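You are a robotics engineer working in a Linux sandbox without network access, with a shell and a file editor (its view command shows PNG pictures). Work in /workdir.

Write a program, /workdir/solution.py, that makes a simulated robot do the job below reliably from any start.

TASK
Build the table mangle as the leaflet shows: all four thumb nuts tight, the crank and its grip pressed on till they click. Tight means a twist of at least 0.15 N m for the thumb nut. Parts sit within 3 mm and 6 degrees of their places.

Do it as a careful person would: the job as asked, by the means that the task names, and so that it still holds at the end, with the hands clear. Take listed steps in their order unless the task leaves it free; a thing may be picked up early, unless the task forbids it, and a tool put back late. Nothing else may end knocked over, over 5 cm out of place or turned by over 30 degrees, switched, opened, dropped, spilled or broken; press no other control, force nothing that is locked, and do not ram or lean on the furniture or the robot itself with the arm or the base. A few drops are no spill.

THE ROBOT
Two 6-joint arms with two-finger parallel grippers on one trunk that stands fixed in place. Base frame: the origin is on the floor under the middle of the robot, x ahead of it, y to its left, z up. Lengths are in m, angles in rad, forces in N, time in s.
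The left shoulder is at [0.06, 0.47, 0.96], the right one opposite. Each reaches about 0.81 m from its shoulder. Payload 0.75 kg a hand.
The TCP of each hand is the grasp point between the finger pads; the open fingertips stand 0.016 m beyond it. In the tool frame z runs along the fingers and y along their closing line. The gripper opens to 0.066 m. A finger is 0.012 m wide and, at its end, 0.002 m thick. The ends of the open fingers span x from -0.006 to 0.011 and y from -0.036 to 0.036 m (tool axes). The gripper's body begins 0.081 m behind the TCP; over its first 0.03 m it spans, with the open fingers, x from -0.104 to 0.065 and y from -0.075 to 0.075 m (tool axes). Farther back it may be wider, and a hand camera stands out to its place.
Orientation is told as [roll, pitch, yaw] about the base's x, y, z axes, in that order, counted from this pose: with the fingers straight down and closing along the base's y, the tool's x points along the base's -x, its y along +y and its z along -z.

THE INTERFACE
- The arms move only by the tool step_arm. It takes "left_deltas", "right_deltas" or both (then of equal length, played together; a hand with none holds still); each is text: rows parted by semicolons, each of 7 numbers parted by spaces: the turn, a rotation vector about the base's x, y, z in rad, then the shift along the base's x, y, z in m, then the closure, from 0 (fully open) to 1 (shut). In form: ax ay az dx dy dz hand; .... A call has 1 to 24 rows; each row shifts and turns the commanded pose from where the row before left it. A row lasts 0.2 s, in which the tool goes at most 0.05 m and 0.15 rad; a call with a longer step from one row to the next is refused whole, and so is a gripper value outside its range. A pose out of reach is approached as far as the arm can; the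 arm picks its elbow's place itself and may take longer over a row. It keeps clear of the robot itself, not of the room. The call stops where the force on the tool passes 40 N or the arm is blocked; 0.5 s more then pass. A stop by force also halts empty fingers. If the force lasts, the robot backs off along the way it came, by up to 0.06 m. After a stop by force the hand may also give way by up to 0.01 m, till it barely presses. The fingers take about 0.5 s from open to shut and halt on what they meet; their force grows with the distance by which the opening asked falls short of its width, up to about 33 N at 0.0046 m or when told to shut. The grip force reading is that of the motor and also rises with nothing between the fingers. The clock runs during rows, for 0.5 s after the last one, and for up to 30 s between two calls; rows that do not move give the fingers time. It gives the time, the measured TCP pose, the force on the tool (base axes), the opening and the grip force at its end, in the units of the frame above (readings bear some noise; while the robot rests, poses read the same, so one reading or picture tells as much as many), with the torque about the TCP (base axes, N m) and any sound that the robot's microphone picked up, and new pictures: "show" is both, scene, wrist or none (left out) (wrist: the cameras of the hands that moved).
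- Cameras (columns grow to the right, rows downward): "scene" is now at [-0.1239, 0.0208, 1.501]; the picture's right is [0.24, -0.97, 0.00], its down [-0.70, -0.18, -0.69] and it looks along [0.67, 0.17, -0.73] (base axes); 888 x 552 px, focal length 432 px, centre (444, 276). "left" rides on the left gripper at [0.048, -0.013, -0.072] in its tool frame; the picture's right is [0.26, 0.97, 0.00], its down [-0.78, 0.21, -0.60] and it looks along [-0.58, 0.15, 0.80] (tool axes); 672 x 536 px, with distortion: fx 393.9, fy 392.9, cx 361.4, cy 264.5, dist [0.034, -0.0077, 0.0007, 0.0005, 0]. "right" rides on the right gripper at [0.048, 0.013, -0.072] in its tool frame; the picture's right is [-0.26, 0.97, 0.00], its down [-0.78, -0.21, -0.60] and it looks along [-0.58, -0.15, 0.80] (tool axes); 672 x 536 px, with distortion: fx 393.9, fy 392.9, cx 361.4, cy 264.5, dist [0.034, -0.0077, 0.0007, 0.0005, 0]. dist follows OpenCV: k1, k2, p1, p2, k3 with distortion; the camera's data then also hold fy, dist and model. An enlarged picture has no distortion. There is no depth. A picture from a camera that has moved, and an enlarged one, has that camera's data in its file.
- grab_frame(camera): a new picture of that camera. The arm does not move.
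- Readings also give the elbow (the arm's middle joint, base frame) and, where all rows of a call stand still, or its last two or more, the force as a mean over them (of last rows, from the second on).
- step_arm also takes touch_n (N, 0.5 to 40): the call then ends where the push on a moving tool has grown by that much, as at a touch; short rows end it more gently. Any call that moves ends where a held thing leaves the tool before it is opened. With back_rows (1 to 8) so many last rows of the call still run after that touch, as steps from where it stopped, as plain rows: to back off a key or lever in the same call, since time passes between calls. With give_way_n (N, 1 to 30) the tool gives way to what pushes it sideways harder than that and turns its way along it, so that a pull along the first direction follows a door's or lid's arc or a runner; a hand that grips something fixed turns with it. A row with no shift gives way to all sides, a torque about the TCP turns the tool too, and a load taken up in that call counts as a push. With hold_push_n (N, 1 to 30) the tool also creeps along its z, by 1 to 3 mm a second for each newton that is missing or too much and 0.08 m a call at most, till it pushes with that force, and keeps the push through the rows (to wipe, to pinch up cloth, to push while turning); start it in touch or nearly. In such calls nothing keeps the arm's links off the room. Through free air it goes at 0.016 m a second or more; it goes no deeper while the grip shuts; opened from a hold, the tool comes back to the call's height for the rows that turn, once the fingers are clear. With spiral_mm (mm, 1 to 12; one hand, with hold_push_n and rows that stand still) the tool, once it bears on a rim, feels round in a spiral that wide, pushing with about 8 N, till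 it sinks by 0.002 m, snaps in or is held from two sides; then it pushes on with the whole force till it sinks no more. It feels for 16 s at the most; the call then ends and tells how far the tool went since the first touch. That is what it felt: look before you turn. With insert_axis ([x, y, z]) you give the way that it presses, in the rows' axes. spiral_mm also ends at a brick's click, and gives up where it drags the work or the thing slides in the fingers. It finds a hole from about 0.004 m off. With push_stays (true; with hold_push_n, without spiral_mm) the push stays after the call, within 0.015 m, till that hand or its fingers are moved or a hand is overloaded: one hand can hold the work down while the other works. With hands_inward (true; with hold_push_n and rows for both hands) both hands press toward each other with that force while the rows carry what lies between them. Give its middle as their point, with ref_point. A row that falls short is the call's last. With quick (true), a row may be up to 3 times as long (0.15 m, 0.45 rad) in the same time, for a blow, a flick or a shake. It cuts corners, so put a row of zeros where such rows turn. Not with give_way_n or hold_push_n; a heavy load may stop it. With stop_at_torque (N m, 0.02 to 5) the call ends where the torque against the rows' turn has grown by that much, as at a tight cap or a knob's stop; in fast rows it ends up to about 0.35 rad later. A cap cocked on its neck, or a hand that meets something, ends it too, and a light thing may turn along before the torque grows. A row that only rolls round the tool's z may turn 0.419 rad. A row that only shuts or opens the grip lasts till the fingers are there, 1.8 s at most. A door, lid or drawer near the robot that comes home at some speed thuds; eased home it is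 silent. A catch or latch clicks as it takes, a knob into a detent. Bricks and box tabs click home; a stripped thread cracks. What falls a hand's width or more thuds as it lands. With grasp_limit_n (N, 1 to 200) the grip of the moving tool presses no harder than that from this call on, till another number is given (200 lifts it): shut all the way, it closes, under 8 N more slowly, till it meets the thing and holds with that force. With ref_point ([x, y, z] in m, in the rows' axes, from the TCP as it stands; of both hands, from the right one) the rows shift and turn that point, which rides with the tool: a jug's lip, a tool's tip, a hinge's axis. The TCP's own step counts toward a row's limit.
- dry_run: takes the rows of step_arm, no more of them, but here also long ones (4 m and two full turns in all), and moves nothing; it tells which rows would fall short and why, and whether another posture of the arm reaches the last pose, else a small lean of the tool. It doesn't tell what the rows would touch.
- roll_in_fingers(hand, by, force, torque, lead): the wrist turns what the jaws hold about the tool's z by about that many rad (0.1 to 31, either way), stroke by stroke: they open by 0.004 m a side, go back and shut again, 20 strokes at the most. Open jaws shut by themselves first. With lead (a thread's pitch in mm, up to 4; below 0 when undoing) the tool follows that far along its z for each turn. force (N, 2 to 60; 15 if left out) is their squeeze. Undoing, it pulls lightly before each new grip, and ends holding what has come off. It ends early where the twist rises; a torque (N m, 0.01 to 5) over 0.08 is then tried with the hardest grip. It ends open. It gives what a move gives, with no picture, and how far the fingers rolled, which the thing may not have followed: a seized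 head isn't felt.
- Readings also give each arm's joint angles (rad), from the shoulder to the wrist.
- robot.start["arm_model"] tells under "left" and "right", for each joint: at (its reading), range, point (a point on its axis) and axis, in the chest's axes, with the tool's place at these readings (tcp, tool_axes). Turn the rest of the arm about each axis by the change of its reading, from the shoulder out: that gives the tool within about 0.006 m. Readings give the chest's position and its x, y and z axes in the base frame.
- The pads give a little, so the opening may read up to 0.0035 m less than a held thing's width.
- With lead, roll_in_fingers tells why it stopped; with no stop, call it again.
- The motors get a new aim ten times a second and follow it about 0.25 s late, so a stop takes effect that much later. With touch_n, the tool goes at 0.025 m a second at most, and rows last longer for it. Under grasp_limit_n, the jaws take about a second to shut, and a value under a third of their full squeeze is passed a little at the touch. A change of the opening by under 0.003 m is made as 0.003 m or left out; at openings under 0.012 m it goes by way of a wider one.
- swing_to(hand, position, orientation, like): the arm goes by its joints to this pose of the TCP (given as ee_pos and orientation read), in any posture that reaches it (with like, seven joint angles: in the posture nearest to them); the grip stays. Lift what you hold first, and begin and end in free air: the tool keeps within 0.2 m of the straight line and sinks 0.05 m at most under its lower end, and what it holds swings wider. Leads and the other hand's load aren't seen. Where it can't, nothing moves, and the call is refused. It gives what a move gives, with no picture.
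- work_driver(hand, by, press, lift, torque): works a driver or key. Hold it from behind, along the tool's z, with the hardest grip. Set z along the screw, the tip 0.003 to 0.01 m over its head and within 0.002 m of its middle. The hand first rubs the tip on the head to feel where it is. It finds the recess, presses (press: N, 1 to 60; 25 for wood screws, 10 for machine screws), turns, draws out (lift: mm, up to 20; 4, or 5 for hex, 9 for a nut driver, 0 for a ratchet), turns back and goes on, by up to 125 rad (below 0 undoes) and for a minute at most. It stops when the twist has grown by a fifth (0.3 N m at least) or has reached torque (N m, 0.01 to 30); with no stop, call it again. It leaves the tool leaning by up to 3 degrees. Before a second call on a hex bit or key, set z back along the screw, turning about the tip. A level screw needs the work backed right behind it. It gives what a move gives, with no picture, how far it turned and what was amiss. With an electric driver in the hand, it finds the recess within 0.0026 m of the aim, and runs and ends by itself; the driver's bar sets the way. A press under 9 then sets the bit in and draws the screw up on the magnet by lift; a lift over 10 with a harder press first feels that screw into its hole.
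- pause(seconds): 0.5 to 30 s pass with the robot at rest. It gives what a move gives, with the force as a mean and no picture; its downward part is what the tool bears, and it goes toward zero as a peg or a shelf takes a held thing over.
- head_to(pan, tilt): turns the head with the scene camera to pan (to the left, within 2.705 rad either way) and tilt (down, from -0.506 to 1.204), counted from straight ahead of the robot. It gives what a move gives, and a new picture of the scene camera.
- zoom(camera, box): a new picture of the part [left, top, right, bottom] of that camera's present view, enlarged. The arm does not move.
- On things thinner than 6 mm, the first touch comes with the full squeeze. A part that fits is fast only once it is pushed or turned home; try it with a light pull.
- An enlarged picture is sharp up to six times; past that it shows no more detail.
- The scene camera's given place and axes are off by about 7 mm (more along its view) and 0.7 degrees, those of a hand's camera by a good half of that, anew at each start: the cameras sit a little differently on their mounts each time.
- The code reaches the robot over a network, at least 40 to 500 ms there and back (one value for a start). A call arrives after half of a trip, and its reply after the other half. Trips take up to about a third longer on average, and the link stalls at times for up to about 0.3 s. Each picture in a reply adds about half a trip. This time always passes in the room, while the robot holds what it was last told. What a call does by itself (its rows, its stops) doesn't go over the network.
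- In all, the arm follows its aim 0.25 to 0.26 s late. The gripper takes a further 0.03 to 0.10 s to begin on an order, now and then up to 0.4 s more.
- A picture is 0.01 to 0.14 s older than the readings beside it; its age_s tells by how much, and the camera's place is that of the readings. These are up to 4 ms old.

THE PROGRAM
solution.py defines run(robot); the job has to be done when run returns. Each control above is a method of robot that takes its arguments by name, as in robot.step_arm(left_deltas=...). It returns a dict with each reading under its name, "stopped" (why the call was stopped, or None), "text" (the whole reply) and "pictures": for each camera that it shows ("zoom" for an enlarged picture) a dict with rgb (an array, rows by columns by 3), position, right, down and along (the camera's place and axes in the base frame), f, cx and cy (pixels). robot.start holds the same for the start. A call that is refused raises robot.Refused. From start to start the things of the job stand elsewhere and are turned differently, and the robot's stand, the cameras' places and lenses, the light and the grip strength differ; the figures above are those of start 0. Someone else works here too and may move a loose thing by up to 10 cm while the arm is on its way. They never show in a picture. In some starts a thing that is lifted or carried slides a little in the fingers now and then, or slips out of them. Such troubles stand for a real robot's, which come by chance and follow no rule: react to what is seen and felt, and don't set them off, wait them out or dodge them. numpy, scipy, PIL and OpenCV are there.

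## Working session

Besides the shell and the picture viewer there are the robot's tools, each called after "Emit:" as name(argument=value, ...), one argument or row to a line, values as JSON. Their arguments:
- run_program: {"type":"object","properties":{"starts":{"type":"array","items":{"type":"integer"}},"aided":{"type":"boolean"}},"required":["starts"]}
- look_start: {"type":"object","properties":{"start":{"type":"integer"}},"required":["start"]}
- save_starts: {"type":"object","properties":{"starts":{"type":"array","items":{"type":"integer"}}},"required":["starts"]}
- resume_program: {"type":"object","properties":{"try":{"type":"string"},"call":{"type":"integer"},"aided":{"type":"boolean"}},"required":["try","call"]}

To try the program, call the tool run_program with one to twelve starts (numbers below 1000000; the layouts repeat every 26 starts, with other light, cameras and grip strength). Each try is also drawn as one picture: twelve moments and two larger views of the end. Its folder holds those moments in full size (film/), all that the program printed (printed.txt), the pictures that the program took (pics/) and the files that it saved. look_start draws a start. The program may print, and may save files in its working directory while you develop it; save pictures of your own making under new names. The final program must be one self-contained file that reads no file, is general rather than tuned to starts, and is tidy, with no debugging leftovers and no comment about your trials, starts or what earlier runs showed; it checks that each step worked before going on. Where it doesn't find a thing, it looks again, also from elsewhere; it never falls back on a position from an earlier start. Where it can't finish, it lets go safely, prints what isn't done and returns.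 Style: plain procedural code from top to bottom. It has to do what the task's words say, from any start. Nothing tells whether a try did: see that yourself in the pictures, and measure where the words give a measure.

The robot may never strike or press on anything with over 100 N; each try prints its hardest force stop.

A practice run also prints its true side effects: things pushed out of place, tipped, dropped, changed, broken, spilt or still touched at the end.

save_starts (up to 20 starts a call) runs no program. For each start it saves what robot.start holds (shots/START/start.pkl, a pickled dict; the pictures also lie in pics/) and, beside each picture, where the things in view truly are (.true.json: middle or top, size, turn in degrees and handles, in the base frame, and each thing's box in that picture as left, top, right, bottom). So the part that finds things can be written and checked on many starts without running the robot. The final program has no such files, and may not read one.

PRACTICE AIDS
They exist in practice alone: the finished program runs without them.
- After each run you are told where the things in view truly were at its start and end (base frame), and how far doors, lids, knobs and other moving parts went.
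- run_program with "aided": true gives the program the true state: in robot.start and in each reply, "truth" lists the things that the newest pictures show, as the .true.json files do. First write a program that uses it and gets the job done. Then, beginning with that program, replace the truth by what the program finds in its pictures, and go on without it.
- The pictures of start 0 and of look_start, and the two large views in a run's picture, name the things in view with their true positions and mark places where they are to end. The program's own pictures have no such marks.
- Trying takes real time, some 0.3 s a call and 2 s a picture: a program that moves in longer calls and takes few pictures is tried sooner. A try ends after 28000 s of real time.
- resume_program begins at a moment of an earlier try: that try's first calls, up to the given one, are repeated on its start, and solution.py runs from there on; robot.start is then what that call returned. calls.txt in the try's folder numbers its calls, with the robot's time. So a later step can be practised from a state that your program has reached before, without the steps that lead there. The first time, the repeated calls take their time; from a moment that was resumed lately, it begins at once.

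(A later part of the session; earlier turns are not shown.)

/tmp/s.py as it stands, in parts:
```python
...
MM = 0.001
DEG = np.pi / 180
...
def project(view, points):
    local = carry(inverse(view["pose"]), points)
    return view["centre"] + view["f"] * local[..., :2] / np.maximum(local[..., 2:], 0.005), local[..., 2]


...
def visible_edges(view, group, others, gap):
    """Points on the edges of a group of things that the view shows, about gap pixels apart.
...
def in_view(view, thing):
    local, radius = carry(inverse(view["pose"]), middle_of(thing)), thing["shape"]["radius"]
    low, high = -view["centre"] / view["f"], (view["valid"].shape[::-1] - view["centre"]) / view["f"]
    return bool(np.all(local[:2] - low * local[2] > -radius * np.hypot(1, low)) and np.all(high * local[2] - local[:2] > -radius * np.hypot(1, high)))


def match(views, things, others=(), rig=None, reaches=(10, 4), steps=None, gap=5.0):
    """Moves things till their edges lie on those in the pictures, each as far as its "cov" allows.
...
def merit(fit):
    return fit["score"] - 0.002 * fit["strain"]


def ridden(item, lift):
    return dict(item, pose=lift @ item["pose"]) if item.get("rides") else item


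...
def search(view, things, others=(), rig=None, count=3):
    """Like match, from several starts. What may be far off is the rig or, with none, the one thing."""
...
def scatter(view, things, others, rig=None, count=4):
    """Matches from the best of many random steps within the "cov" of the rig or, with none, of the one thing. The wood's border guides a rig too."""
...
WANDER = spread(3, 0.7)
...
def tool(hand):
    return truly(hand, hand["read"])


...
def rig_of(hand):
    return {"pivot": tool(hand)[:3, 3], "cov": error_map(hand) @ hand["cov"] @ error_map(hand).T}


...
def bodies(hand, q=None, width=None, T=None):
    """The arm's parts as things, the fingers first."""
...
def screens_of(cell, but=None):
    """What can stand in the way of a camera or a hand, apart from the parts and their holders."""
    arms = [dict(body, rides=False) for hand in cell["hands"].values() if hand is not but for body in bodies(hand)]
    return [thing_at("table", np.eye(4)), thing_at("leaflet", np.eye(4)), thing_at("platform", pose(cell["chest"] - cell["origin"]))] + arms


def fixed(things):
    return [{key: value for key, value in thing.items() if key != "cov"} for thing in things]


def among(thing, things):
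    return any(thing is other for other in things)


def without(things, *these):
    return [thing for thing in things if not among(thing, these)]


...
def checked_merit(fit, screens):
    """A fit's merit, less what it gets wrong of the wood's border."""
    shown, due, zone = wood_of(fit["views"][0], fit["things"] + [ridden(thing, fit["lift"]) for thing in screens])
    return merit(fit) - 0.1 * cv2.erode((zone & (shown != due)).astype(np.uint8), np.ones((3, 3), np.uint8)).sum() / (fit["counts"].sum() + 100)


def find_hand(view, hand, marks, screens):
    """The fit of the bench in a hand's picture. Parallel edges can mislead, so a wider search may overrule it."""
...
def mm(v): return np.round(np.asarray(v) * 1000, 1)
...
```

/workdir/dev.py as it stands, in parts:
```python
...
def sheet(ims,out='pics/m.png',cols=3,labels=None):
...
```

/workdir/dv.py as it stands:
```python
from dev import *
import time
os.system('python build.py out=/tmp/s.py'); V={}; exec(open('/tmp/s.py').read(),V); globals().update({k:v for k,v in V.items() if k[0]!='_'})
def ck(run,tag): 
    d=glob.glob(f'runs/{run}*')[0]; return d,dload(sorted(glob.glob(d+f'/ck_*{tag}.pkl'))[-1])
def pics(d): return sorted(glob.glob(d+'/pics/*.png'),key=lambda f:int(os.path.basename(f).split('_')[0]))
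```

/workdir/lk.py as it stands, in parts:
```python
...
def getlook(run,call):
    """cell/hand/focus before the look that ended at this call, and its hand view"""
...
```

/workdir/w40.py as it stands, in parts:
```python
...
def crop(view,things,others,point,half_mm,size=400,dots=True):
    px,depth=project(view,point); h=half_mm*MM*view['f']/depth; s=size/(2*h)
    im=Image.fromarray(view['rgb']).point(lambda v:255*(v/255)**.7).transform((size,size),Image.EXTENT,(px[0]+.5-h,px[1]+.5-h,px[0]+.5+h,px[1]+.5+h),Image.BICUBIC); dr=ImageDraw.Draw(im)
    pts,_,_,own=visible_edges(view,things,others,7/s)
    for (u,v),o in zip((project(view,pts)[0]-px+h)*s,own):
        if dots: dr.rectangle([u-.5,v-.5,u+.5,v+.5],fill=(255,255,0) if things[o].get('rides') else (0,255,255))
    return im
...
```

View /workdir/pics/m.png

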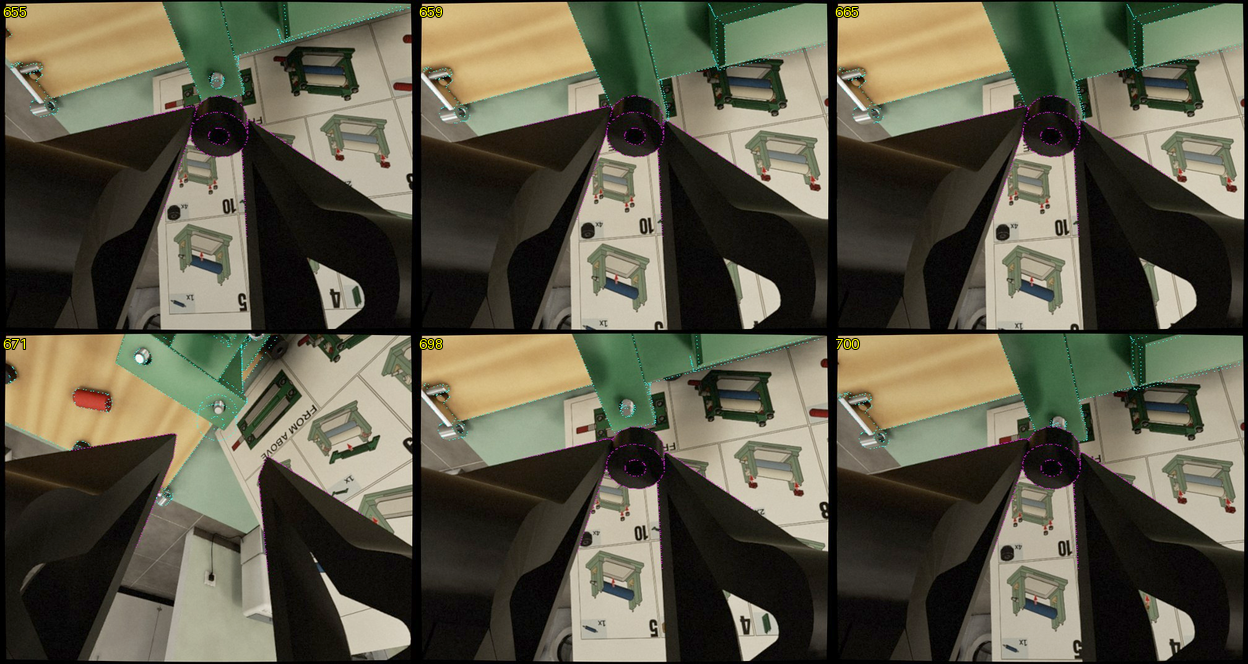

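```bash
cd /workdir && cat src/55_look.py && cat w39.py lk.py
```

```text
# ---------------------------------------------------------------- looking

# A hand's camera sees too little of these, so the head looks at them too.
LONG_PARTS = ("drip pan", "drive roller", "top roller", "top bar")
PUSH_FITS = ("crank", "grip")
BASE_DRIFT = spread((0.06, 0.06, 0.002), (0.002, 0.002, 0.02))


def screens_of(cell, but=None):
    """What can stand in the way of a camera or a hand, apart from the parts and their holders."""
    arms = [dict(body, rides=False) for hand in cell["hands"].values() if hand is not but for body in bodies(hand)]
    return [thing_at("table", np.eye(4)), thing_at("leaflet", np.eye(4)), thing_at("platform", pose(cell["chest"] - cell["origin"]))] + arms


def fixed(things):
    return [{key: value for key, value in thing.items() if key != "cov"} for thing in things]


def among(thing, things):
    return any(thing is other for other in things)


def without(things, *these):
    return [thing for thing in things if not among(thing, these)]


def widened(item, factor):
    return dict(item, cov=item["cov"] * factor ** 2)


def fixed_fingers(hand):
    return [dict(body, rides=False) for body in bodies(hand, T=tool(hand))[:2]]


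def hand_view(cell, hand):
    reply = take_readings(cell, cell["robot"].grab_frame(camera=hand["side"]))
    return dict(view_of(reply["pictures"][hand["side"]]), pose=tool(hand) @ hand["mount"], rides=True)


def scene_view(cell, points, margin=12):
    """An enlarged picture from the head of the space around the points."""
    pixels = project(cell["scene"], points)[0]
    middle, half = (pixels.max(0) + pixels.min(0)) / 2, (pixels.max(0) - pixels.min(0)) / 2 + margin
    size = np.array(cell["scene"]["size"])
    half = size * np.clip((half / size).max(), 1 / 12, 0.5)
    middle = np.clip(middle, half, size - half)
    reply = take_readings(cell, cell["robot"].zoom(camera="scene", box=[int(round(v)) for v in (*(middle - half), *(middle + half))]))
    view = view_of(reply["pictures"]["zoom"])
    return dict(view, pose=cell["scene"]["fix"] @ view["told"])


def calibrate_mount(cell, hand):
    """Finds from the fingers' outlines how the camera truly sits on the hand. Edges within the dark fingers are hidden for the search."""
    view = dict(hand_view(cell, hand), pose=hand["mount"])
    fingers = [dict(body, rides=False) for body in bodies(hand, T=np.eye(4))[:2]]
    rig, light = {"pivot": hand["mount"][:3, 3], "cov": spread(4.5, 0.4)}, view["rgb"].max(2, keepdims=True)
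    outlines = dict(view, rgb=np.maximum(light, np.uint8(0.55 * np.median(light[silhouette(view, fingers) == 0]))).repeat(3, 2), smooth={})
    for seen in (view, outlines):
        fit = match([view], fingers, (), rig, (4, 4), search(seen, fingers, (), rig, count=6)["steps"])
        if fit["score"] > hand["mount score"]:
            hand.update({"mount": fit["views"][0]["pose"], "mount score": fit["score"]})


def slip_of(hand, shift, angle):
    """The covariance of the held part's step when it slides (mm) and pivots (degrees) between the pads."""
    R = tool(hand)[:3, :3]
    lever = np.eye(6)
    lever[:3, 3:] = np.cross(np.eye(3), middle_of(hand["held"]) - carry(tool(hand), TIP)).T
    lever = lever @ block_diag(R, R)
    return lever @ spread(shift * np.array([1, 0.06, 1]), angle * np.array([0.15, 1, 0.15])) @ lever.T


def evidence(fit):
    """How many more edge points of a fit found an edge than would by chance."""
    return fit["counts"].sum() * (fit["score"] - 0.25)


def find_held(view, hand, others):
    """The fit of the held part, searched for more widely where it shows less well than it did."""
    part = hand["held"]
    fit, prior = search(view, [part], others), part
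    if fit["score"] < max(0.5, part["best"] - 0.07):
        slipped = dict(part, cov=part["cov"] + slip_of(hand, 8, 8))
        wide = max(scatter(view, [slipped], others), key=merit)
        if wide["score"] > fit["score"] + 0.08 and evidence(wide) > evidence(fit) + 8:
            fit, prior = wide, slipped
    part["best"] = max(fit["score"], part["best"] - 0.02)
    return fit, prior


def checked_merit(fit, screens):
    """A fit's merit, less what it gets wrong of the wood's border."""
    shown, due, zone = wood_of(fit["views"][0], fit["things"] + [ridden(thing, fit["lift"]) for thing in screens])
    return merit(fit) - 0.1 * cv2.erode((zone & (shown != due)).astype(np.uint8), np.ones((3, 3), np.uint8)).sum() / (fit["counts"].sum() + 100)


def find_hand(view, hand, marks, screens):
    """The fit of the bench in a hand's picture. Parallel edges can mislead, so a wider search may overrule it."""
    rig = rig_of(hand)
    fit = search(view, marks, screens, rig)
    rivals = scatter(view, marks, screens, dict(rig, cov=rig["cov"] + 4 * WANDER), 6)
    least = max(map(merit, [fit] + rivals)) - 0.07
    value, rival = max(((checked_merit(rival, screens), rival) for rival in [fit] + rivals if merit(rival) > least), key=lambda pair: pair[0])
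    if value > checked_merit(fit, screens) + max(0.055, 12 / (rival["counts"].sum() + 1)):
        fit = rival
        hand["cov"][12:, 12:] += 4 * WANDER
    for factor in (2, 4):
        if fit["score"] < 0.36:
            wide = search(view, marks, screens, widened(rig, factor), count=6)
            if wide["score"] > fit["score"] + max(0.06, 18 / (wide["counts"].sum() + 1)):
                fit = wide
                hand["cov"][12:, 12:] += rig["cov"] * factor ** 2
    return fit


def look(cell, hand, focus=()):
    """Takes a picture and learns from it where the hand, what it holds and the things near it are.

    The things in focus are searched for one by one. Each thing's "score" and "count" then tell how
    well and how much of it the picture showed. Gives the view, or None if the bench wasn't recognised.
    """
    view, held = hand_view(cell, hand), hand["held"]
    screens = screens_of(cell, hand) + [dict(body, margin=0.6 * MM) for body in bodies(hand, T=tool(hand))[:2]]
    things = [thing for thing in cell["things"] if thing is held or among(thing, focus) or in_view(view, thing)]
    priors, steps, in_hand = list(things), np.zeros((len(things) + 1, 6)), []
    for k, thing in enumerate(things):
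        if thing is held:
            fit, priors[k] = find_held(view, hand, screens + without(things, held))
            steps[k + 1], in_hand = fit["steps"][1], fixed(fit["things"])
    fit = find_hand(view, hand, fixed(without(things, held)), screens + in_hand)
    if fit["score"] < 0.2 and fit["counts"].sum() > 120:
        return None
    steps[0], aligned = fit["steps"][0], dict(fit["views"][0], rides=False)
    for k, thing in enumerate(things):
        if among(thing, focus):
            others = [ridden(t, fit["lift"]) for t in screens + in_hand] + without(things, held, thing)
            steps[k + 1] = search(aligned, [thing], others)["steps"][1]
    watched = [t for t in things if t["name"] in LONG_PARTS and (t is held or among(t, focus) and not t.get("mounted"))
               or t["name"] in PUSH_FITS and (t is held and focus or t.get("mounted") and among(t, focus))][:1]
    views = [view] + [dict(scene_view(cell, carry(t["pose"], t["shape"]["corners"])), screens=bodies(hand, T=tool(hand))[2:]) for t in watched]
    fit = match(views, priors, screens, rig_of(hand), (12, 7, 4) if watched else (7, 4), steps)
    learn_error(hand, fit["steps"][0], fit["covs"][0])
    for k, thing in enumerate(things):
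        thing.update(score=fit["scores"][k], count=fit["counts"][k])
        if "cov" in thing and thing["count"] >= 15 and thing["score"] > 0.28:
            drift = BASE_DRIFT if thing["name"] == "base" else spread(0.15, 0.2 * min(1, 0.03 / thing["shape"]["radius"]))
            thing.update(pose=fit["things"][k]["pose"], cov=fit["covs"][k + 1] + drift)
            if thing is held:
                hand["grasp"] = inverse(tool(hand)) @ thing["pose"]
    return dict(fit["views"][0], rides=False)
from lk import *
import sys
def replay(run,call):
    cell,hand,focus,view,zs=getlook(run,call)
    V['hand_view']=lambda c,h: view; V['scene_view']=lambda *a: zs[0]; V['dlog']=lambda *a: print(call,*a); V['_prelook']=lambda *a: None; V['draw']=lambda *a: None
    return cell,hand,focus,V['look'](cell,hand,focus)
if __name__=="__main__":
  for c in sys.argv[2:]: replay(sys.argv[1],int(c))
from dv import *
def picmap(d):
    C=[int(l.split()[0]) for l in open(d+'/calls.txt') if 'grab_frame' in l or 'zoom' in l or 'head_to' in l]
    return dict(zip(C,[f for f in pics(d) if not os.path.basename(f).startswith('000_')]))
def getlook(run,call):
    """cell/hand/focus before the look that ended at this call, and its hand view"""
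    d=glob.glob(f'runs/{run}*')[0]; L=sorted(glob.glob(d+'/lk/*.pkl')); N=np.array([int(f[-8:-4]) for f in L]); k=np.nonzero(N<=call)[0][-1]
    s=dload(L[k]); P=picmap(d); hand=s['hand']
    view=dict(view_of(picture(P[N[k]])),pose=tool(hand)@hand['mount'],rides=True); zs=[]
    for n in (N[k]+1,N[k]-1):
        z=P.get(n); zv=None
        if z and 'zoom' in z: zv=view_of(picture(z)); zv['pose']=s['cell']['scene']['fix']@zv['told']
        zs.append(zv)
    return s['cell'],hand,s['focus'],view,zs
```

```bash
cd /workdir && cat src/30_vision.py
```

```text
# ---------------------------------------------------------------- pictures

def view_of(picture):
    """A picture without distortion, with its camera's pose."""
    rgb, f, cx, cy = np.ascontiguousarray(picture["rgb"]), picture["f"], picture["cx"], picture["cy"]
    valid = np.ones(rgb.shape[:2], np.uint8)
    if "dist" in picture:
        lens = np.array([[f, 0, cx], [0, picture["fy"], cy], [0, 0, 1]])
        plain = np.array([[f, 0, cx], [0, f, cy], [0, 0, 1]])
        maps = cv2.initUndistortRectifyMap(lens, np.array(picture["dist"], float), None, plain, rgb.shape[1::-1], cv2.CV_32FC1)
        rgb, valid = cv2.remap(rgb, *maps, cv2.INTER_CUBIC), cv2.remap(valid, *maps, cv2.INTER_NEAREST)
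    u, _, vt = np.linalg.svd(np.column_stack([picture["right"], picture["down"], picture["along"]]))
    told = pose(picture["position"], u @ vt)
    valid = cv2.erode(valid, np.ones((7, 7), np.uint8), borderValue=0)
    return {"rgb": rgb, "valid": valid, "f": f, "centre": np.array([cx, cy]) - 0.5, "told": told, "pose": told, "smooth": {}}


def project(view, points):
    local = carry(inverse(view["pose"]), points)
    return view["centre"] + view["f"] * local[..., :2] / np.maximum(local[..., 2:], 0.005), local[..., 2]


def sight_line(view, pixel):
    return unit(view["pose"][:3, :3] @ np.r_[(np.asarray(pixel) - view["centre"]) / view["f"], 1])


def smoothed(view, blur):
    """The picture with its dark tones lifted, blurred by so many pixels."""
    if blur not in view["smooth"]:
        tones = np.log(np.arange(256, dtype=np.float32) + 45) * 110
        view["smooth"][blur] = cv2.GaussianBlur(tones[view["rgb"]], (0, 0), blur)
    return view["smooth"][blur]


def hidden(view, points, pixels, things):
    """Which points the things hide from the camera."""
    out = np.zeros(len(points), bool)
    if not len(points):
        return out
    low, high = pixels.min(0), pixels.max(0)
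    for thing in things:
        model, back = thing["shape"], inverse(thing["pose"])
        middle, distance = project(view, middle_of(thing))
        reach = 2 * view["f"] * model["radius"] / max(distance - model["radius"], 1e-4)
        if not in_view(view, thing) or np.any(middle + reach < low) or np.any(middle - reach > high):
            continue
        eye, local = carry(back, view["pose"][:3, 3]), carry(back, points)
        local = local + unit(eye - local) * 0.25 * MM
        for body in model["solids"]:
            outline, depth = project(view, carry(thing["pose"], body["corners"]))
            near = ~out
            if depth.min() > 0.006:
                near &= np.all((pixels >= outline.min(0)) & (pixels <= outline.max(0)), axis=1)
            if near.any() and depth.max() > 0:
                normals, offsets = body["planes"][:, :3], body["planes"][:, 3] + 0.04 * MM - thing.get("margin", 0)
                start, end = local[near] @ normals.T + offsets, normals @ eye + offsets
                crossing = start / np.where(np.abs(start - end) < 1e-12, 1e-12, start - end)
                enter = np.where(start > 0, np.where(end < start, crossing, 9), 0).max(axis=1)
                leave = np.where((end > 0) & (start <= 0), crossing, 1).min(axis=1)
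                out[near] = (enter < leave) & (end.max() > 0)
    return out


def visible_edges(view, group, others, gap):
    """Points on the edges of a group of things that the view shows, about gap pixels apart.

    Gives the points, their edges' normals in the picture (outward on an outline), whether they lie
    on an outline, and the thing that each belongs to.
    """
    found, height, width = [np.zeros((0, 9))], *view["valid"].shape
    for index, thing in enumerate(group):
        if not in_view(view, thing):
            continue
        model, T = thing["shape"], thing["pose"]
        to_eye = carry(inverse(T), view["pose"][:3, 3]) - model["points"]
        distance = np.linalg.norm(to_eye, axis=1)
        f1, f2 = (model["n1"] * to_eye).sum(1) / distance, (model["n2"] * to_eye).sum(1) / distance
        outline = (f1 > 0) != (f2 > 0)
        keep = (outline | (np.minimum(f1, f2) > 0.08) & model["sharp"]) & (model["rank"] * gap * distance < model["length"] * view["f"])
        points, along = carry(T, model["points"][keep]), model["along"][keep] @ T[:3, :3].T
        outward = (model["n1"] + model["n2"])[keep] @ T[:3, :3].T
        pixels, depth = project(view, points)
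        tangent = project(view, points + along * 1e-4)[0] - pixels
        normals = unit(tangent[:, ::-1] * [1, -1])
        normals *= np.where(((project(view, points + outward * 1e-4)[0] - pixels) * normals).sum(1) < 0, -1, 1)[:, None]
        column, row = np.clip(np.round(pixels), 0, [width - 1, height - 1]).astype(int).T
        good = (depth > 0.02) & (view["valid"][row, column] > 0) & (np.linalg.norm(tangent, axis=1) * depth > 0.25e-4 * view["f"])
        found.append(np.c_[points, normals, outline[keep], np.full(len(points), index), pixels][good])
    found = np.vstack(found)
    found = found[~hidden(view, found[:, :3], found[:, 7:], list(group) + list(others))]
    return found[:, :3], found[:, 3:5], found[:, 5] > 0, found[:, 6].astype(int)


def edge_candidates(view, pixels, normals, reach):
    """For each pixel the strongest edges across its normal: their offsets and strengths (0 to 1)."""
    blur = 0.7 if reach < 8 else 1.2 if reach < 20 else 2.0
    stride = 0.5 if reach < 8 else 1.0
    offsets = np.arange(-reach - 1, reach + 1.01, stride)
    line = pixels[:, None] + offsets[None, :, None] * normals[:, None]
    image, tangents = smoothed(view, blur), normals[:, None, ::-1] * [1, -1]
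    slopes = [np.gradient(cv2.remap(image, (line + side * blur * tangents).astype(np.float32), None, cv2.INTER_CUBIC,
                                    borderMode=cv2.BORDER_REPLICATE), stride, axis=1) for side in (-2.0, 0.0, 2.0)]
    slope = np.linalg.norm(sum(slopes) / 3, axis=2) - 0.25 * np.linalg.norm(slopes[0] - slopes[2], axis=2)
    left, middle, right = slope[:, :-2], slope[:, 1:-1], slope[:, 2:]
    peaks = np.where((middle > left) & (middle >= right), np.maximum(middle - 0.6, 0), 0)
    best = np.argsort(-peaks, axis=1)[:, :5]
    left, middle, right, peaks = (np.take_along_axis(a, best, 1) for a in (left, middle, right, peaks))
    exact = 0.5 * (left - right) / np.minimum(left - 2 * middle + right, -1e-6)
    return offsets[1:-1][best] + stride * np.clip(exact, -0.5, 0.5), peaks / (peaks + 4.0 / blur)


def edge_slopes(view, points, normals, pivot):
    """How far a step about the pivot moves the points across their edges, in pixels."""
    R = view["pose"][:3, :3]
    local = (points - view["pose"][:3, 3]) @ R
    across = np.c_[normals, -(normals * local[:, :2]).sum(1) / local[:, 2]] * view["f"] / local[:, 2:] @ R.T
    return np.c_[across, np.cross(points - pivot, across)]


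def in_view(view, thing):
    local, radius = carry(inverse(view["pose"]), middle_of(thing)), thing["shape"]["radius"]
    low, high = -view["centre"] / view["f"], (view["valid"].shape[::-1] - view["centre"]) / view["f"]
    return bool(np.all(local[:2] - low * local[2] > -radius * np.hypot(1, low)) and np.all(high * local[2] - local[:2] > -radius * np.hypot(1, high)))


def match(views, things, others=(), rig=None, reaches=(10, 4), steps=None, gap=5.0):
    """Moves things till their edges lie on those in the pictures, each as far as its "cov" allows.

    The rig, a hand or the head, may move as well and takes along the views and things that ride on
    it. steps[0] is the rig's step about its pivot and steps[1:] are those of the things about their
    middles. Each thing gets a score, the share of its edge points that found an edge.
    """
    rig = rig or {"pivot": np.zeros(3)}
    steps = np.zeros((len(things) + 1, 6)) if steps is None else steps.copy()
    pivots = [rig["pivot"]] + [middle_of(thing) for thing in things]
    free = [k for k, item in enumerate([rig] + things) if "cov" in item]
    weight = block_diag(*[np.linalg.inv(([rig] + things)[k]["cov"]) for k in free])
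    riding = np.array([thing.get("rides", False) for thing in things], int)
    seen, hits, owners = 0 * weight, np.zeros(0), np.zeros(0, int)
    for reach in tuple(reaches) + (None,):
        lift = nudge(steps[0], pivots[0])
        here = [ridden(dict(thing, pose=nudge(step, pivot) @ thing["pose"]), lift) for thing, step, pivot in zip(things, steps[1:], pivots[1:])]
        shifted = [ridden(view, lift) for view in views]
        if reach is None:
            break
        data = []
        for view in shifted:
            screens = [ridden(thing, lift) for thing in list(others) + view.get("screens", [])]
            points, normals, _, owner = visible_edges(view, here, screens, gap if reach < 8 else 1.5 * gap)
            if len(points):
                slopes = np.zeros((len(points), len(steps), 6))
                slopes[:, 0] = edge_slopes(view, points, normals, pivots[0] + steps[0, :3]) * (riding[owner] - view.get("rides", 0))[:, None]
                slopes[np.arange(len(points)), owner + 1] = edge_slopes(view, points, normals, np.array([middle_of(t) for t in here])[owner])
                data.append((slopes[:, free].reshape(len(points), -1), owner, *edge_candidates(view, project(view, points)[0], normals, reach)))
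        if not data:
            continue
        slopes, owners, offsets, strengths = (np.concatenate(part) for part in zip(*data))
        step = np.zeros(len(weight))
        for width in np.geomspace(reach / 2, max(0.7, reach / 7), 7):
            share = strengths * np.exp(-0.5 * ((offsets - (slopes @ step)[:, None]) / width) ** 2)
            total = share.sum(1) + 1e-9
            trust = total / (total + 0.2) * np.minimum(total, 1) / (2 * width) ** 2
            seen = slopes.T @ (slopes * trust[:, None])
            step = np.linalg.solve(seen + weight, slopes.T @ (trust * (share * offsets).sum(1) / total) - weight @ steps[free].ravel())
        steps[free] += step.reshape(-1, 6)
        hits = (strengths * np.exp(-0.5 * (offsets - (slopes @ step)[:, None]) ** 2)).max(axis=1)
    covs = np.linalg.inv(seen + weight)
    covs = {k: covs[6 * n:6 * n + 6, 6 * n:6 * n + 6] for n, k in enumerate(free)}
    counts = np.bincount(owners, minlength=len(things))
    scores = np.bincount(owners, hits, len(things)) / np.maximum(counts, 1)
    return {"steps": steps, "things": here, "views": shifted, "covs": covs, "scores": scores, "counts": counts, "lift": lift,
            "score": hits.sum() / (len(hits) + 5), "strain": float(steps[free].ravel() @ weight @ steps[free].ravel())}


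def merit(fit):
    return fit["score"] - 0.002 * fit["strain"]


def ridden(item, lift):
    return dict(item, pose=lift @ item["pose"]) if item.get("rides") else item


def edge_fields(image, blur=1.0):
    """How strongly each pixel lies on an edge, as the cosine and sine of twice the edge's angle."""
    gx, gy = cv2.Sobel(image, -1, 1, 0) / 8, cv2.Sobel(image, -1, 0, 1) / 8
    xx, xy, yy = (gx * gx).sum(2), (gx * gy).sum(2), (gy * gy).sum(2)
    power = np.sqrt(xx + yy) + 1e-6
    return [cv2.GaussianBlur(a / power / (power + 6), (0, 0), blur) for a in (xx - yy, 2 * xy)]


def fields_of(view, scale):
    if ("fields", scale) not in view["smooth"]:
        view["smooth"]["fields", scale] = edge_fields(smoothed(view, 0.7 if scale == 1 else 0.6 * scale)[::scale, ::scale])
    return view["smooth"]["fields", scale]


def best_shifts(view, group, others, reach, count):
    """The shifts in the picture, of up to reach pixels, at which the group's edges meet most edges."""
    scale = max(1, int(round(reach / 20)))
    points, normals, _, _ = visible_edges(view, group, others, 3.0 * scale)
    if len(points) < 8:
        return []
    half = int(reach / scale) + 1
    fields = [np.pad(field, (half, half + 1)) for field in fields_of(view, scale)]
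    total = np.zeros((2 * half + 1,) * 2, np.float32)
    for (u, v), (nx, ny) in zip(np.round(project(view, points)[0] / scale).astype(int), normals):
        window = np.s_[v:v + 2 * half + 1, u:u + 2 * half + 1]
        total += (nx * nx - ny * ny) * fields[0][window] + 2 * nx * ny * fields[1][window]
    rows, columns = np.nonzero(total == cv2.dilate(total, np.ones((5, 5), np.uint8)))
    order = np.argsort(-total[rows, columns])[:count]
    return [(total[rows[k], columns[k]] / len(points), (np.array([columns[k], rows[k]]) - half) * scale) for k in order]


def search(view, things, others=(), rig=None, count=3):
    """Like match, from several starts. What may be far off is the rig or, with none, the one thing."""
    points = visible_edges(view, things, others, 8.0)[0]
    if len(points) < 4:
        return match([view], things, others, rig, (4,))
    cov, pivot, row, sign = (rig["cov"], rig["pivot"], 0, -1) if rig else (things[0]["cov"], middle_of(things[0]), 1, 1)
    slopes = np.stack([sign * edge_slopes(view, points, np.tile(axis, (len(points), 1)), pivot) for axis in np.eye(2)], axis=1)
    common = slopes.mean(0)
    gain = cov @ common.T @ np.linalg.inv(common @ cov @ common.T + np.eye(2))
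    reach = min(3 * np.sqrt(np.linalg.eigvalsh(common @ cov @ common.T)[-1]), 160)
    rest = np.linalg.cholesky(cov - gain @ common @ cov + 1e-12 * np.eye(6))
    _, sizes, modes = np.linalg.svd(slopes.reshape(-1, 6) @ rest / np.sqrt(len(points)), full_matrices=False)
    starts = []
    for share in (0, -1, 1, -2, 2)[:1 if sizes[0] < 3 else 3 if sizes[0] < 6 else 5] if reach > 6 else ():
        steps = np.zeros((len(things) + 1, 6))
        steps[row] = share * rest @ modes[0]
        bent = match([view], things, others, rig, (), steps)
        for value, shift in best_shifts(bent["views"][0], bent["things"], [ridden(t, bent["lift"]) for t in others], reach, count):
            start = steps.copy()
            start[row] += gain @ shift
            starts.append((value, start))
    starts.sort(key=lambda start: -start[0])
    starts = [start for value, start in starts[:count] if value > 0.75 * starts[0][0]] or [None]
    reaches = (int(np.clip(2.5 * sizes[0], 8, 30)), 8, 4)[int(sizes[0] < 4):]
    return max((match([view], things, others, rig, reaches, start) for start in starts), key=merit)


def wood_of(view, things):
    """Where the picture shows the board's wood, where it ought to, and where that can be told: on the table and on the green things."""
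    board, table = (silhouette(view, [thing for thing in things if thing["name"] == name]) for name in ("board", "table"))
    green = [thing for thing in things if thing["name"] in ("base", "frame", "top bar") and not thing.get("rides")]
    rest = [thing for thing in without(things, *green) if thing["name"] not in ("board", "table")]
    zone = table * view["valid"] > cv2.dilate(silhouette(view, rest), np.ones((5, 5), np.uint8))
    due, tones = board > silhouette(view, green), smoothed(view, 0.7)
    if min((zone & due).sum(), (zone & ~due).sum()) < 500:
        return due, due, zone & False
    red = tones[..., 0] - tones[..., 1]
    return red > 0.6 * np.median(red[zone & due]) + 0.4 * np.median(red[zone & ~due]), due, zone


def sampled(image, pixels):
    column, row = np.moveaxis(np.clip(np.round(pixels), 0, np.array(image.shape[1::-1]) - 1).astype(int), -1, 0)
    return image[row, column]


def scatter(view, things, others, rig=None, count=4):
    """Matches from the best of many random steps within the "cov" of the rig or, with none, of the one thing. The wood's border guides a rig too."""
    cov, pivot, row, sign = (rig["cov"], rig["pivot"], 0, -1) if rig else (things[0]["cov"], middle_of(things[0]), 1, 1)
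    rng, root = np.random.default_rng(0), np.linalg.cholesky(cov + 1e-12 * np.eye(6))
    points, normals = visible_edges(view, things, others, 9.0)[:2]
    points, normals = points[::1 + len(points) // 300], normals[::1 + len(points) // 300]
    (nx, ny), (shown, due, zone) = normals.T, wood_of(view, things + others)
    to_wood = 8.0 * zone.any() * sum(side * sampled(due, project(view, points)[0] + 2 * side * normals) for side in BOTH)
    weights = np.column_stack([nx * nx - ny * ny, 2 * nx * ny, ny * to_wood, nx * to_wood]).ravel()
    steps = rng.standard_normal((1, 2400, 6)) * rng.choice([0.4, 0.8, 1.3], (1, 2400, 1)) @ root.T
    for scale, keep in ((4, 24), (2, 1)):
        fields = np.dstack([*fields_of(view, scale), *np.gradient(cv2.GaussianBlur(shown.astype(np.float32), (0, 0), 0.8 * scale)[::scale, ::scale])])
        swung = np.cross(steps[..., None, 3:], points - pivot)
        pixels = project(view, points + sign * (steps[..., None, :3] + swung) + np.cross(steps[..., None, 3:], swung) / 2)[0]
        values = sampled(fields, pixels / scale).reshape(*steps.shape[:2], -1) @ weights
        order = np.argsort(-values, axis=1)[:, :keep]
        best, values = np.take_along_axis(steps, order[..., None], 1).reshape(-1, 6), np.take_along_axis(values, order, 1).ravel()
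        steps = best[:, None] + 0.12 * rng.standard_normal((len(best), 60, 6)) @ root.T
    starts, lever = [np.zeros(6)], np.repeat([1, 0.1 if rig else things[0]["shape"]["radius"]], 3)
    for step in best[np.argsort(-values)]:
        if len(starts) <= count and all(norm((step - start) * lever) > 2 * MM for start in starts):
            starts.append(step)
    return [match([view], things, others, rig, (7, 4) if rig else (10, 6, 4), np.outer(np.eye(len(things) + 1)[row], start)) for start in starts]


def silhouette(view, things):
    """The pixels that the things cover. Edges that pass behind the camera are cut off before it."""
    mask, near = np.zeros(view["valid"].shape, np.uint8), 0.01
    for thing in things:
        for body in thing["shape"]["solids"] if in_view(view, thing) else ():
            corners, ends = carry(thing["pose"], body["corners"]), carry(thing["pose"], body["edges"][:, :2])
            depth = project(view, ends)[1] - near
            cut = depth[:, 0] * depth[:, 1] < 0
            (a, b), (p, q) = ends[cut].transpose(1, 0, 2), depth[cut].T
            points = np.vstack([corners[project(view, corners)[1] > near], a + (b - a) * (p / (p - q))[:, None]])
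            if len(points):
                cv2.fillConvexPoly(mask, cv2.convexHull(np.round(project(view, points)[0] * 8).astype(np.int32)), 1, shift=3)
    return mask
```

```bash
cd /workdir && cat > w56.py <<'E'
from lk import *
run=sys.argv[1]; ims=[]
for call in map(int,sys.argv[2:]):
    cell,hand,focus,view,zs=getlook(run,call); held=hand['held']
    screens = screens_of(cell, hand) + [dict(body, margin=0.6 * MM) for body in bodies(hand, T=tool(hand))[:2]]
    things = [thing for thing in cell["things"] if thing is held or among(thing, focus) or in_view(view, thing)]
    marks=fixed(without(things,held)); sc=screens+fixed([held] if held else []); rig=rig_of(hand)
    print(call,'sd',mm(np.sqrt(np.diag(rig['cov']))[:3]),np.sqrt(np.diag(rig['cov']))[3:]/DEG)
    f0=match([view],marks,sc,rig,(4,)); fit=search(view,marks,sc,rig); rivals = scatter(view, marks, sc, dict(rig, cov=rig["cov"] + 4 * WANDER), 6)
    for n,f in [('stay',f0),('search',fit)]+[('rival',r) for r in rivals]+[('chosen',find_hand(view,hand,marks,sc))]:
        print(' ',n,mm(f['steps'][0,:3]),f['steps'][0,3:]/DEG,'sc %.3f str %.1f merit %.3f chk %.3f'%(f['score'],f['strain'],merit(f),checked_merit(f,sc)),[(t['name'][:6],int(c),round(s,2)) for t,c,s in zip(marks,f['counts'],f['scores']) if c>5])
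    for f in (f0,find_hand(view,hand,marks,sc)):
        v=f['views'][0]; im=Image.fromarray(view['rgb']).point(lambda v:255*(v/255)**.7).crop((200,0,672,260)).resize((472*2,520),Image.LANCZOS); d=ImageDraw.Draw(im)
        pts=visible_edges(v,f['things'],[ridden(t,f['lift']) for t in sc],5.0)[0]
        for u,w in (project(v,pts)[0]+.5-[200,0])*2: d.ellipse([u-1,w-1,u+1,w+1],fill=(255,0,255))
        ims.append(im)
sheet(ims,cols=2)
E
python w56.py 032_start211 657 659 702
```

```text
657 sd [0.9 0.9 1. ] [0.2 0.2 0.2]
  stay [ 0.1 -0.1  0.3] [ 0.1 -0.  -0. ] sc 0.559 str 0.3 merit 0.559 chk 0.559 [('board', 45, np.float64(0.84)), ('holder', 10, np.float64(0.59)), ('frame', 20, np.float64(0.63)), ('top ba', 187, np.float64(0.49)), ('crank', 73, np.float64(0.58))]
  search [ 0.2 -0.2  0.2] [ 0.1  0.  -0.1] sc 0.570 str 0.3 merit 0.569 chk 0.569 [('board', 45, np.float64(0.84)), ('holder', 10, np.float64(0.59)), ('frame', 20, np.float64(0.63)), ('top ba', 181, np.float64(0.5)), ('crank', 73, np.float64(0.58))]
  rival [ 0.2 -0.2  0.3] [ 0.1 -0.  -0.1] sc 0.573 str 0.0 merit 0.573 chk 0.573 [('board', 45, np.float64(0.84)), ('holder', 10, np.float64(0.57)), ('frame', 20, np.float64(0.63)), ('top ba', 181, np.float64(0.51)), ('crank', 73, np.float64(0.59))]
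  rival [ 1.9 -0.9 -3. ] [-0.3  0.2 -0.2] sc 0.584 str 0.4 merit 0.583 chk 0.583 [('board', 46, np.float64(0.84)), ('holder', 10, np.float64(0.59)), ('frame', 23, np.float64(0.42)), ('top ba', 176, np.float64(0.56)), ('crank', 72, np.float64(0.58))]
  rival [-0.4  0.1  1.4] [ 0.2 -0.  -0. ] sc 0.545 str 0.1 merit 0.545 chk 0.545 [('board', 44, np.float64(0.84)), ('holder', 10, np.float64(0.57)), ('frame', 20, np.float64(0.61)), ('top ba', 183, np.float64(0.47)), ('crank', 72, np.float64(0.58))]
  rival [ 0.2 -0.1  0.4] [ 0.1  0.  -0.1] sc 0.557 str 0.0 merit 0.557 chk 0.557 [('board', 45, np.float64(0.84)), ('holder', 11, np.float64(0.43)), ('frame', 25, np.float64(0.62)), ('top ba', 192, np.float64(0.5)), ('crank', 75, np.float64(0.56))]
  rival [ 0.9 -0.9 -1.1] [0.6 0.1 0.2] sc 0.517 str 0.3 merit 0.517 chk 0.517 [('board', 45, np.float64(0.84)), ('holder', 9, np.float64(0.37)), ('frame', 19, np.float64(0.59)), ('top ba', 164, np.float64(0.52)), ('crank', 66, np.float64(0.33))]
  rival [ 0.1 -0.3 -0.5] [-0. -0.  0.] sc 0.513 str 0.0 merit 0.513 chk 0.513 [('board', 45, np.float64(0.83)), ('holder', 10, np.float64(0.57)), ('frame', 20, np.float64(0.52)), ('top ba', 179, np.float64(0.43)), ('crank', 73, np.float64(0.54))]
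  chosen [ 0.2 -0.2  0.2] [ 0.1  0.  -0.1] sc 0.570 str 0.3 merit 0.569 chk 0.569 [('board', 45, np.float64(0.84)), ('holder', 10, np.float64(0.59)), ('frame', 20, np.float64(0.63)), ('top ba', 181, np.float64(0.5)), ('crank', 73, np.float64(0.58))]
659 sd [1.  1.  1.1] [0.2 0.3 0.2]
  stay [ 0.  -0.2  0.3] [-0.1  0.   0. ] sc 0.543 str 0.2 merit 0.543 chk 0.543 [('board', 43, np.float64(0.84)), ('holder', 9, np.float64(0.54)), ('top ba', 238, np.float64(0.48)), ('crank', 60, np.float64(0.62))]
  search [ 0.1 -0.3  0. ] [-0.1  0.   0. ] sc 0.534 str 0.2 merit 0.533 chk 0.533 [('board', 43, np.float64(0.85)), ('holder', 9, np.float64(0.52)), ('top ba', 238, np.float64(0.47)), ('crank', 61, np.float64(0.61))]
  rival [ 0.  -0.3  0.2] [-0.1  0.  -0. ] sc 0.539 str 0.0 merit 0.539 chk 0.539 [('board', 43, np.float64(0.84)), ('holder', 9, np.float64(0.54)), ('top ba', 236, np.float64(0.48)), ('crank', 61, np.float64(0.6))]
  rival [-0.4 -0.1  1.2] [ 0.1 -0.1 -0.1] sc 0.534 str 0.1 merit 0.534 chk 0.534 [('board', 44, np.float64(0.83)), ('holder', 9, np.float64(0.53)), ('top ba', 240, np.float64(0.48)), ('crank', 61, np.float64(0.6))]
  rival [ 0.6 -0.8 -1.2] [-0.2  0.  -0. ] sc 0.542 str 0.1 merit 0.542 chk 0.542 [('board', 43, np.float64(0.84)), ('holder', 9, np.float64(0.55)), ('top ba', 232, np.float64(0.48)), ('crank', 61, np.float64(0.61))]
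  rival [ 1.  -1.2 -2.4] [-0.3 -0.  -0.1] sc 0.589 str 0.3 merit 0.589 chk 0.589 [('board', 44, np.float64(0.84)), ('holder', 9, np.float64(0.55)), ('top ba', 229, np.float64(0.56)), ('crank', 60, np.float64(0.6))]
  rival [-0.1 -0.2  0.6] [-0. -0. -0.] sc 0.535 str 0.0 merit 0.535 chk 0.535 [('board', 43, np.float64(0.84)), ('holder', 9, np.float64(0.43)), ('top ba', 237, np.float64(0.48)), ('crank', 62, np.float64(0.59))]
  rival [ 1.  -1.2 -2.4] [-0.3 -0.  -0.1] sc 0.587 str 0.3 merit 0.587 chk 0.587 [('board', 44, np.float64(0.84)), ('holder', 9, np.float64(0.5)), ('top ba', 228, np.float64(0.55)), ('crank', 60, np.float64(0.61))]
  rival [ 0.3 -1.4 -0.6] [ 1.4 -0.1  0.5] sc 0.517 str 1.2 merit 0.515 chk 0.515 [('board', 45, np.float64(0.83)), ('holder', 9, np.float64(0.27)), ('top ba', 223, np.float64(0.51)), ('crank', 47, np.float64(0.37))]
  chosen [ 1.  -1.2 -2.4] [-0.3 -0.  -0.1] sc 0.589 str 0.3 merit 0.589 chk 0.589 [('board', 44, np.float64(0.84)), ('holder', 9, np.float64(0.55)), ('top ba', 229, np.float64(0.56)), ('crank', 60, np.float64(0.6))]
702 sd [0.8 0.7 0.8] [0.2 0.2 0.2]
  stay [-0.1 -0.3  0.5] [-0.  0. -0.] sc 0.560 str 0.6 merit 0.559 chk 0.559 [('board', 46, np.float64(0.84)), ('holder', 9, np.float64(0.63)), ('top ba', 217, np.float64(0.49)), ('crank', 64, np.float64(0.63))]
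  search [ 0.2 -0.3  0.3] [-0.   0.1 -0. ] sc 0.555 str 0.7 merit 0.554 chk 0.554 [('board', 46, np.float64(0.84)), ('holder', 9, np.float64(0.59)), ('top ba', 211, np.float64(0.49)), ('crank', 67, np.float64(0.61))]
  rival [-0.1 -0.2  0.7] [-0.  0. -0.] sc 0.552 str 0.0 merit 0.552 chk 0.552 [('board', 45, np.float64(0.84)), ('holder', 9, np.float64(0.61)), ('top ba', 216, np.float64(0.48)), ('crank', 67, np.float64(0.61))]
  rival [ 1.7 -1.2 -2.7] [-0.3  0.2 -0.1] sc 0.606 str 0.4 merit 0.605 chk 0.605 [('board', 45, np.float64(0.85)), ('holder', 9, np.float64(0.58)), ('top ba', 201, np.float64(0.58)), ('crank', 67, np.float64(0.59))]
  rival [ 1.7 -1.2 -2.7] [-0.3  0.2 -0.1] sc 0.610 str 0.4 merit 0.609 chk 0.609 [('board', 45, np.float64(0.85)), ('holder', 9, np.float64(0.62)), ('top ba', 200, np.float64(0.58)), ('crank', 66, np.float64(0.59))]
  rival [-0.1 -0.1  1.4] [0.1 0.1 0. ] sc 0.521 str 0.1 merit 0.520 chk 0.520 [('board', 45, np.float64(0.85)), ('holder', 9, np.float64(0.61)), ('top ba', 214, np.float64(0.43)), ('crank', 67, np.float64(0.61))]
  rival [ 1.  -1.1 -0.8] [0.8 0.2 0.3] sc 0.502 str 0.4 merit 0.501 chk 0.499 [('board', 46, np.float64(0.84)), ('holder', 9, np.float64(0.36)), ('top ba', 175, np.float64(0.48)), ('crank', 55, np.float64(0.33))]
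  rival [ 0.6 -0.3  0.3] [-0.1  0.2 -0. ] sc 0.562 str 0.0 merit 0.562 chk 0.562 [('board', 45, np.float64(0.84)), ('holder', 9, np.float64(0.54)), ('top ba', 212, np.float64(0.5)), ('crank', 67, np.float64(0.61))]
  rival [-0.1 -0.2  0.7] [-0.  0. -0.] sc 0.543 str 0.0 merit 0.543 chk 0.543 [('board', 44, np.float64(0.84)), ('holder', 9, np.float64(0.41)), ('top ba', 213, np.float64(0.49)), ('crank', 70, np.float64(0.57))]
  chosen [ 1.7 -1.2 -2.7] [-0.3  0.2 -0.1] sc 0.610 str 0.4 merit 0.609 chk 0.609 [('board', 45, np.float64(0.85)), ('holder', 9, np.float64(0.62)), ('top ba', 200, np.float64(0.58)), ('crank', 66, np.float64(0.59))]
```

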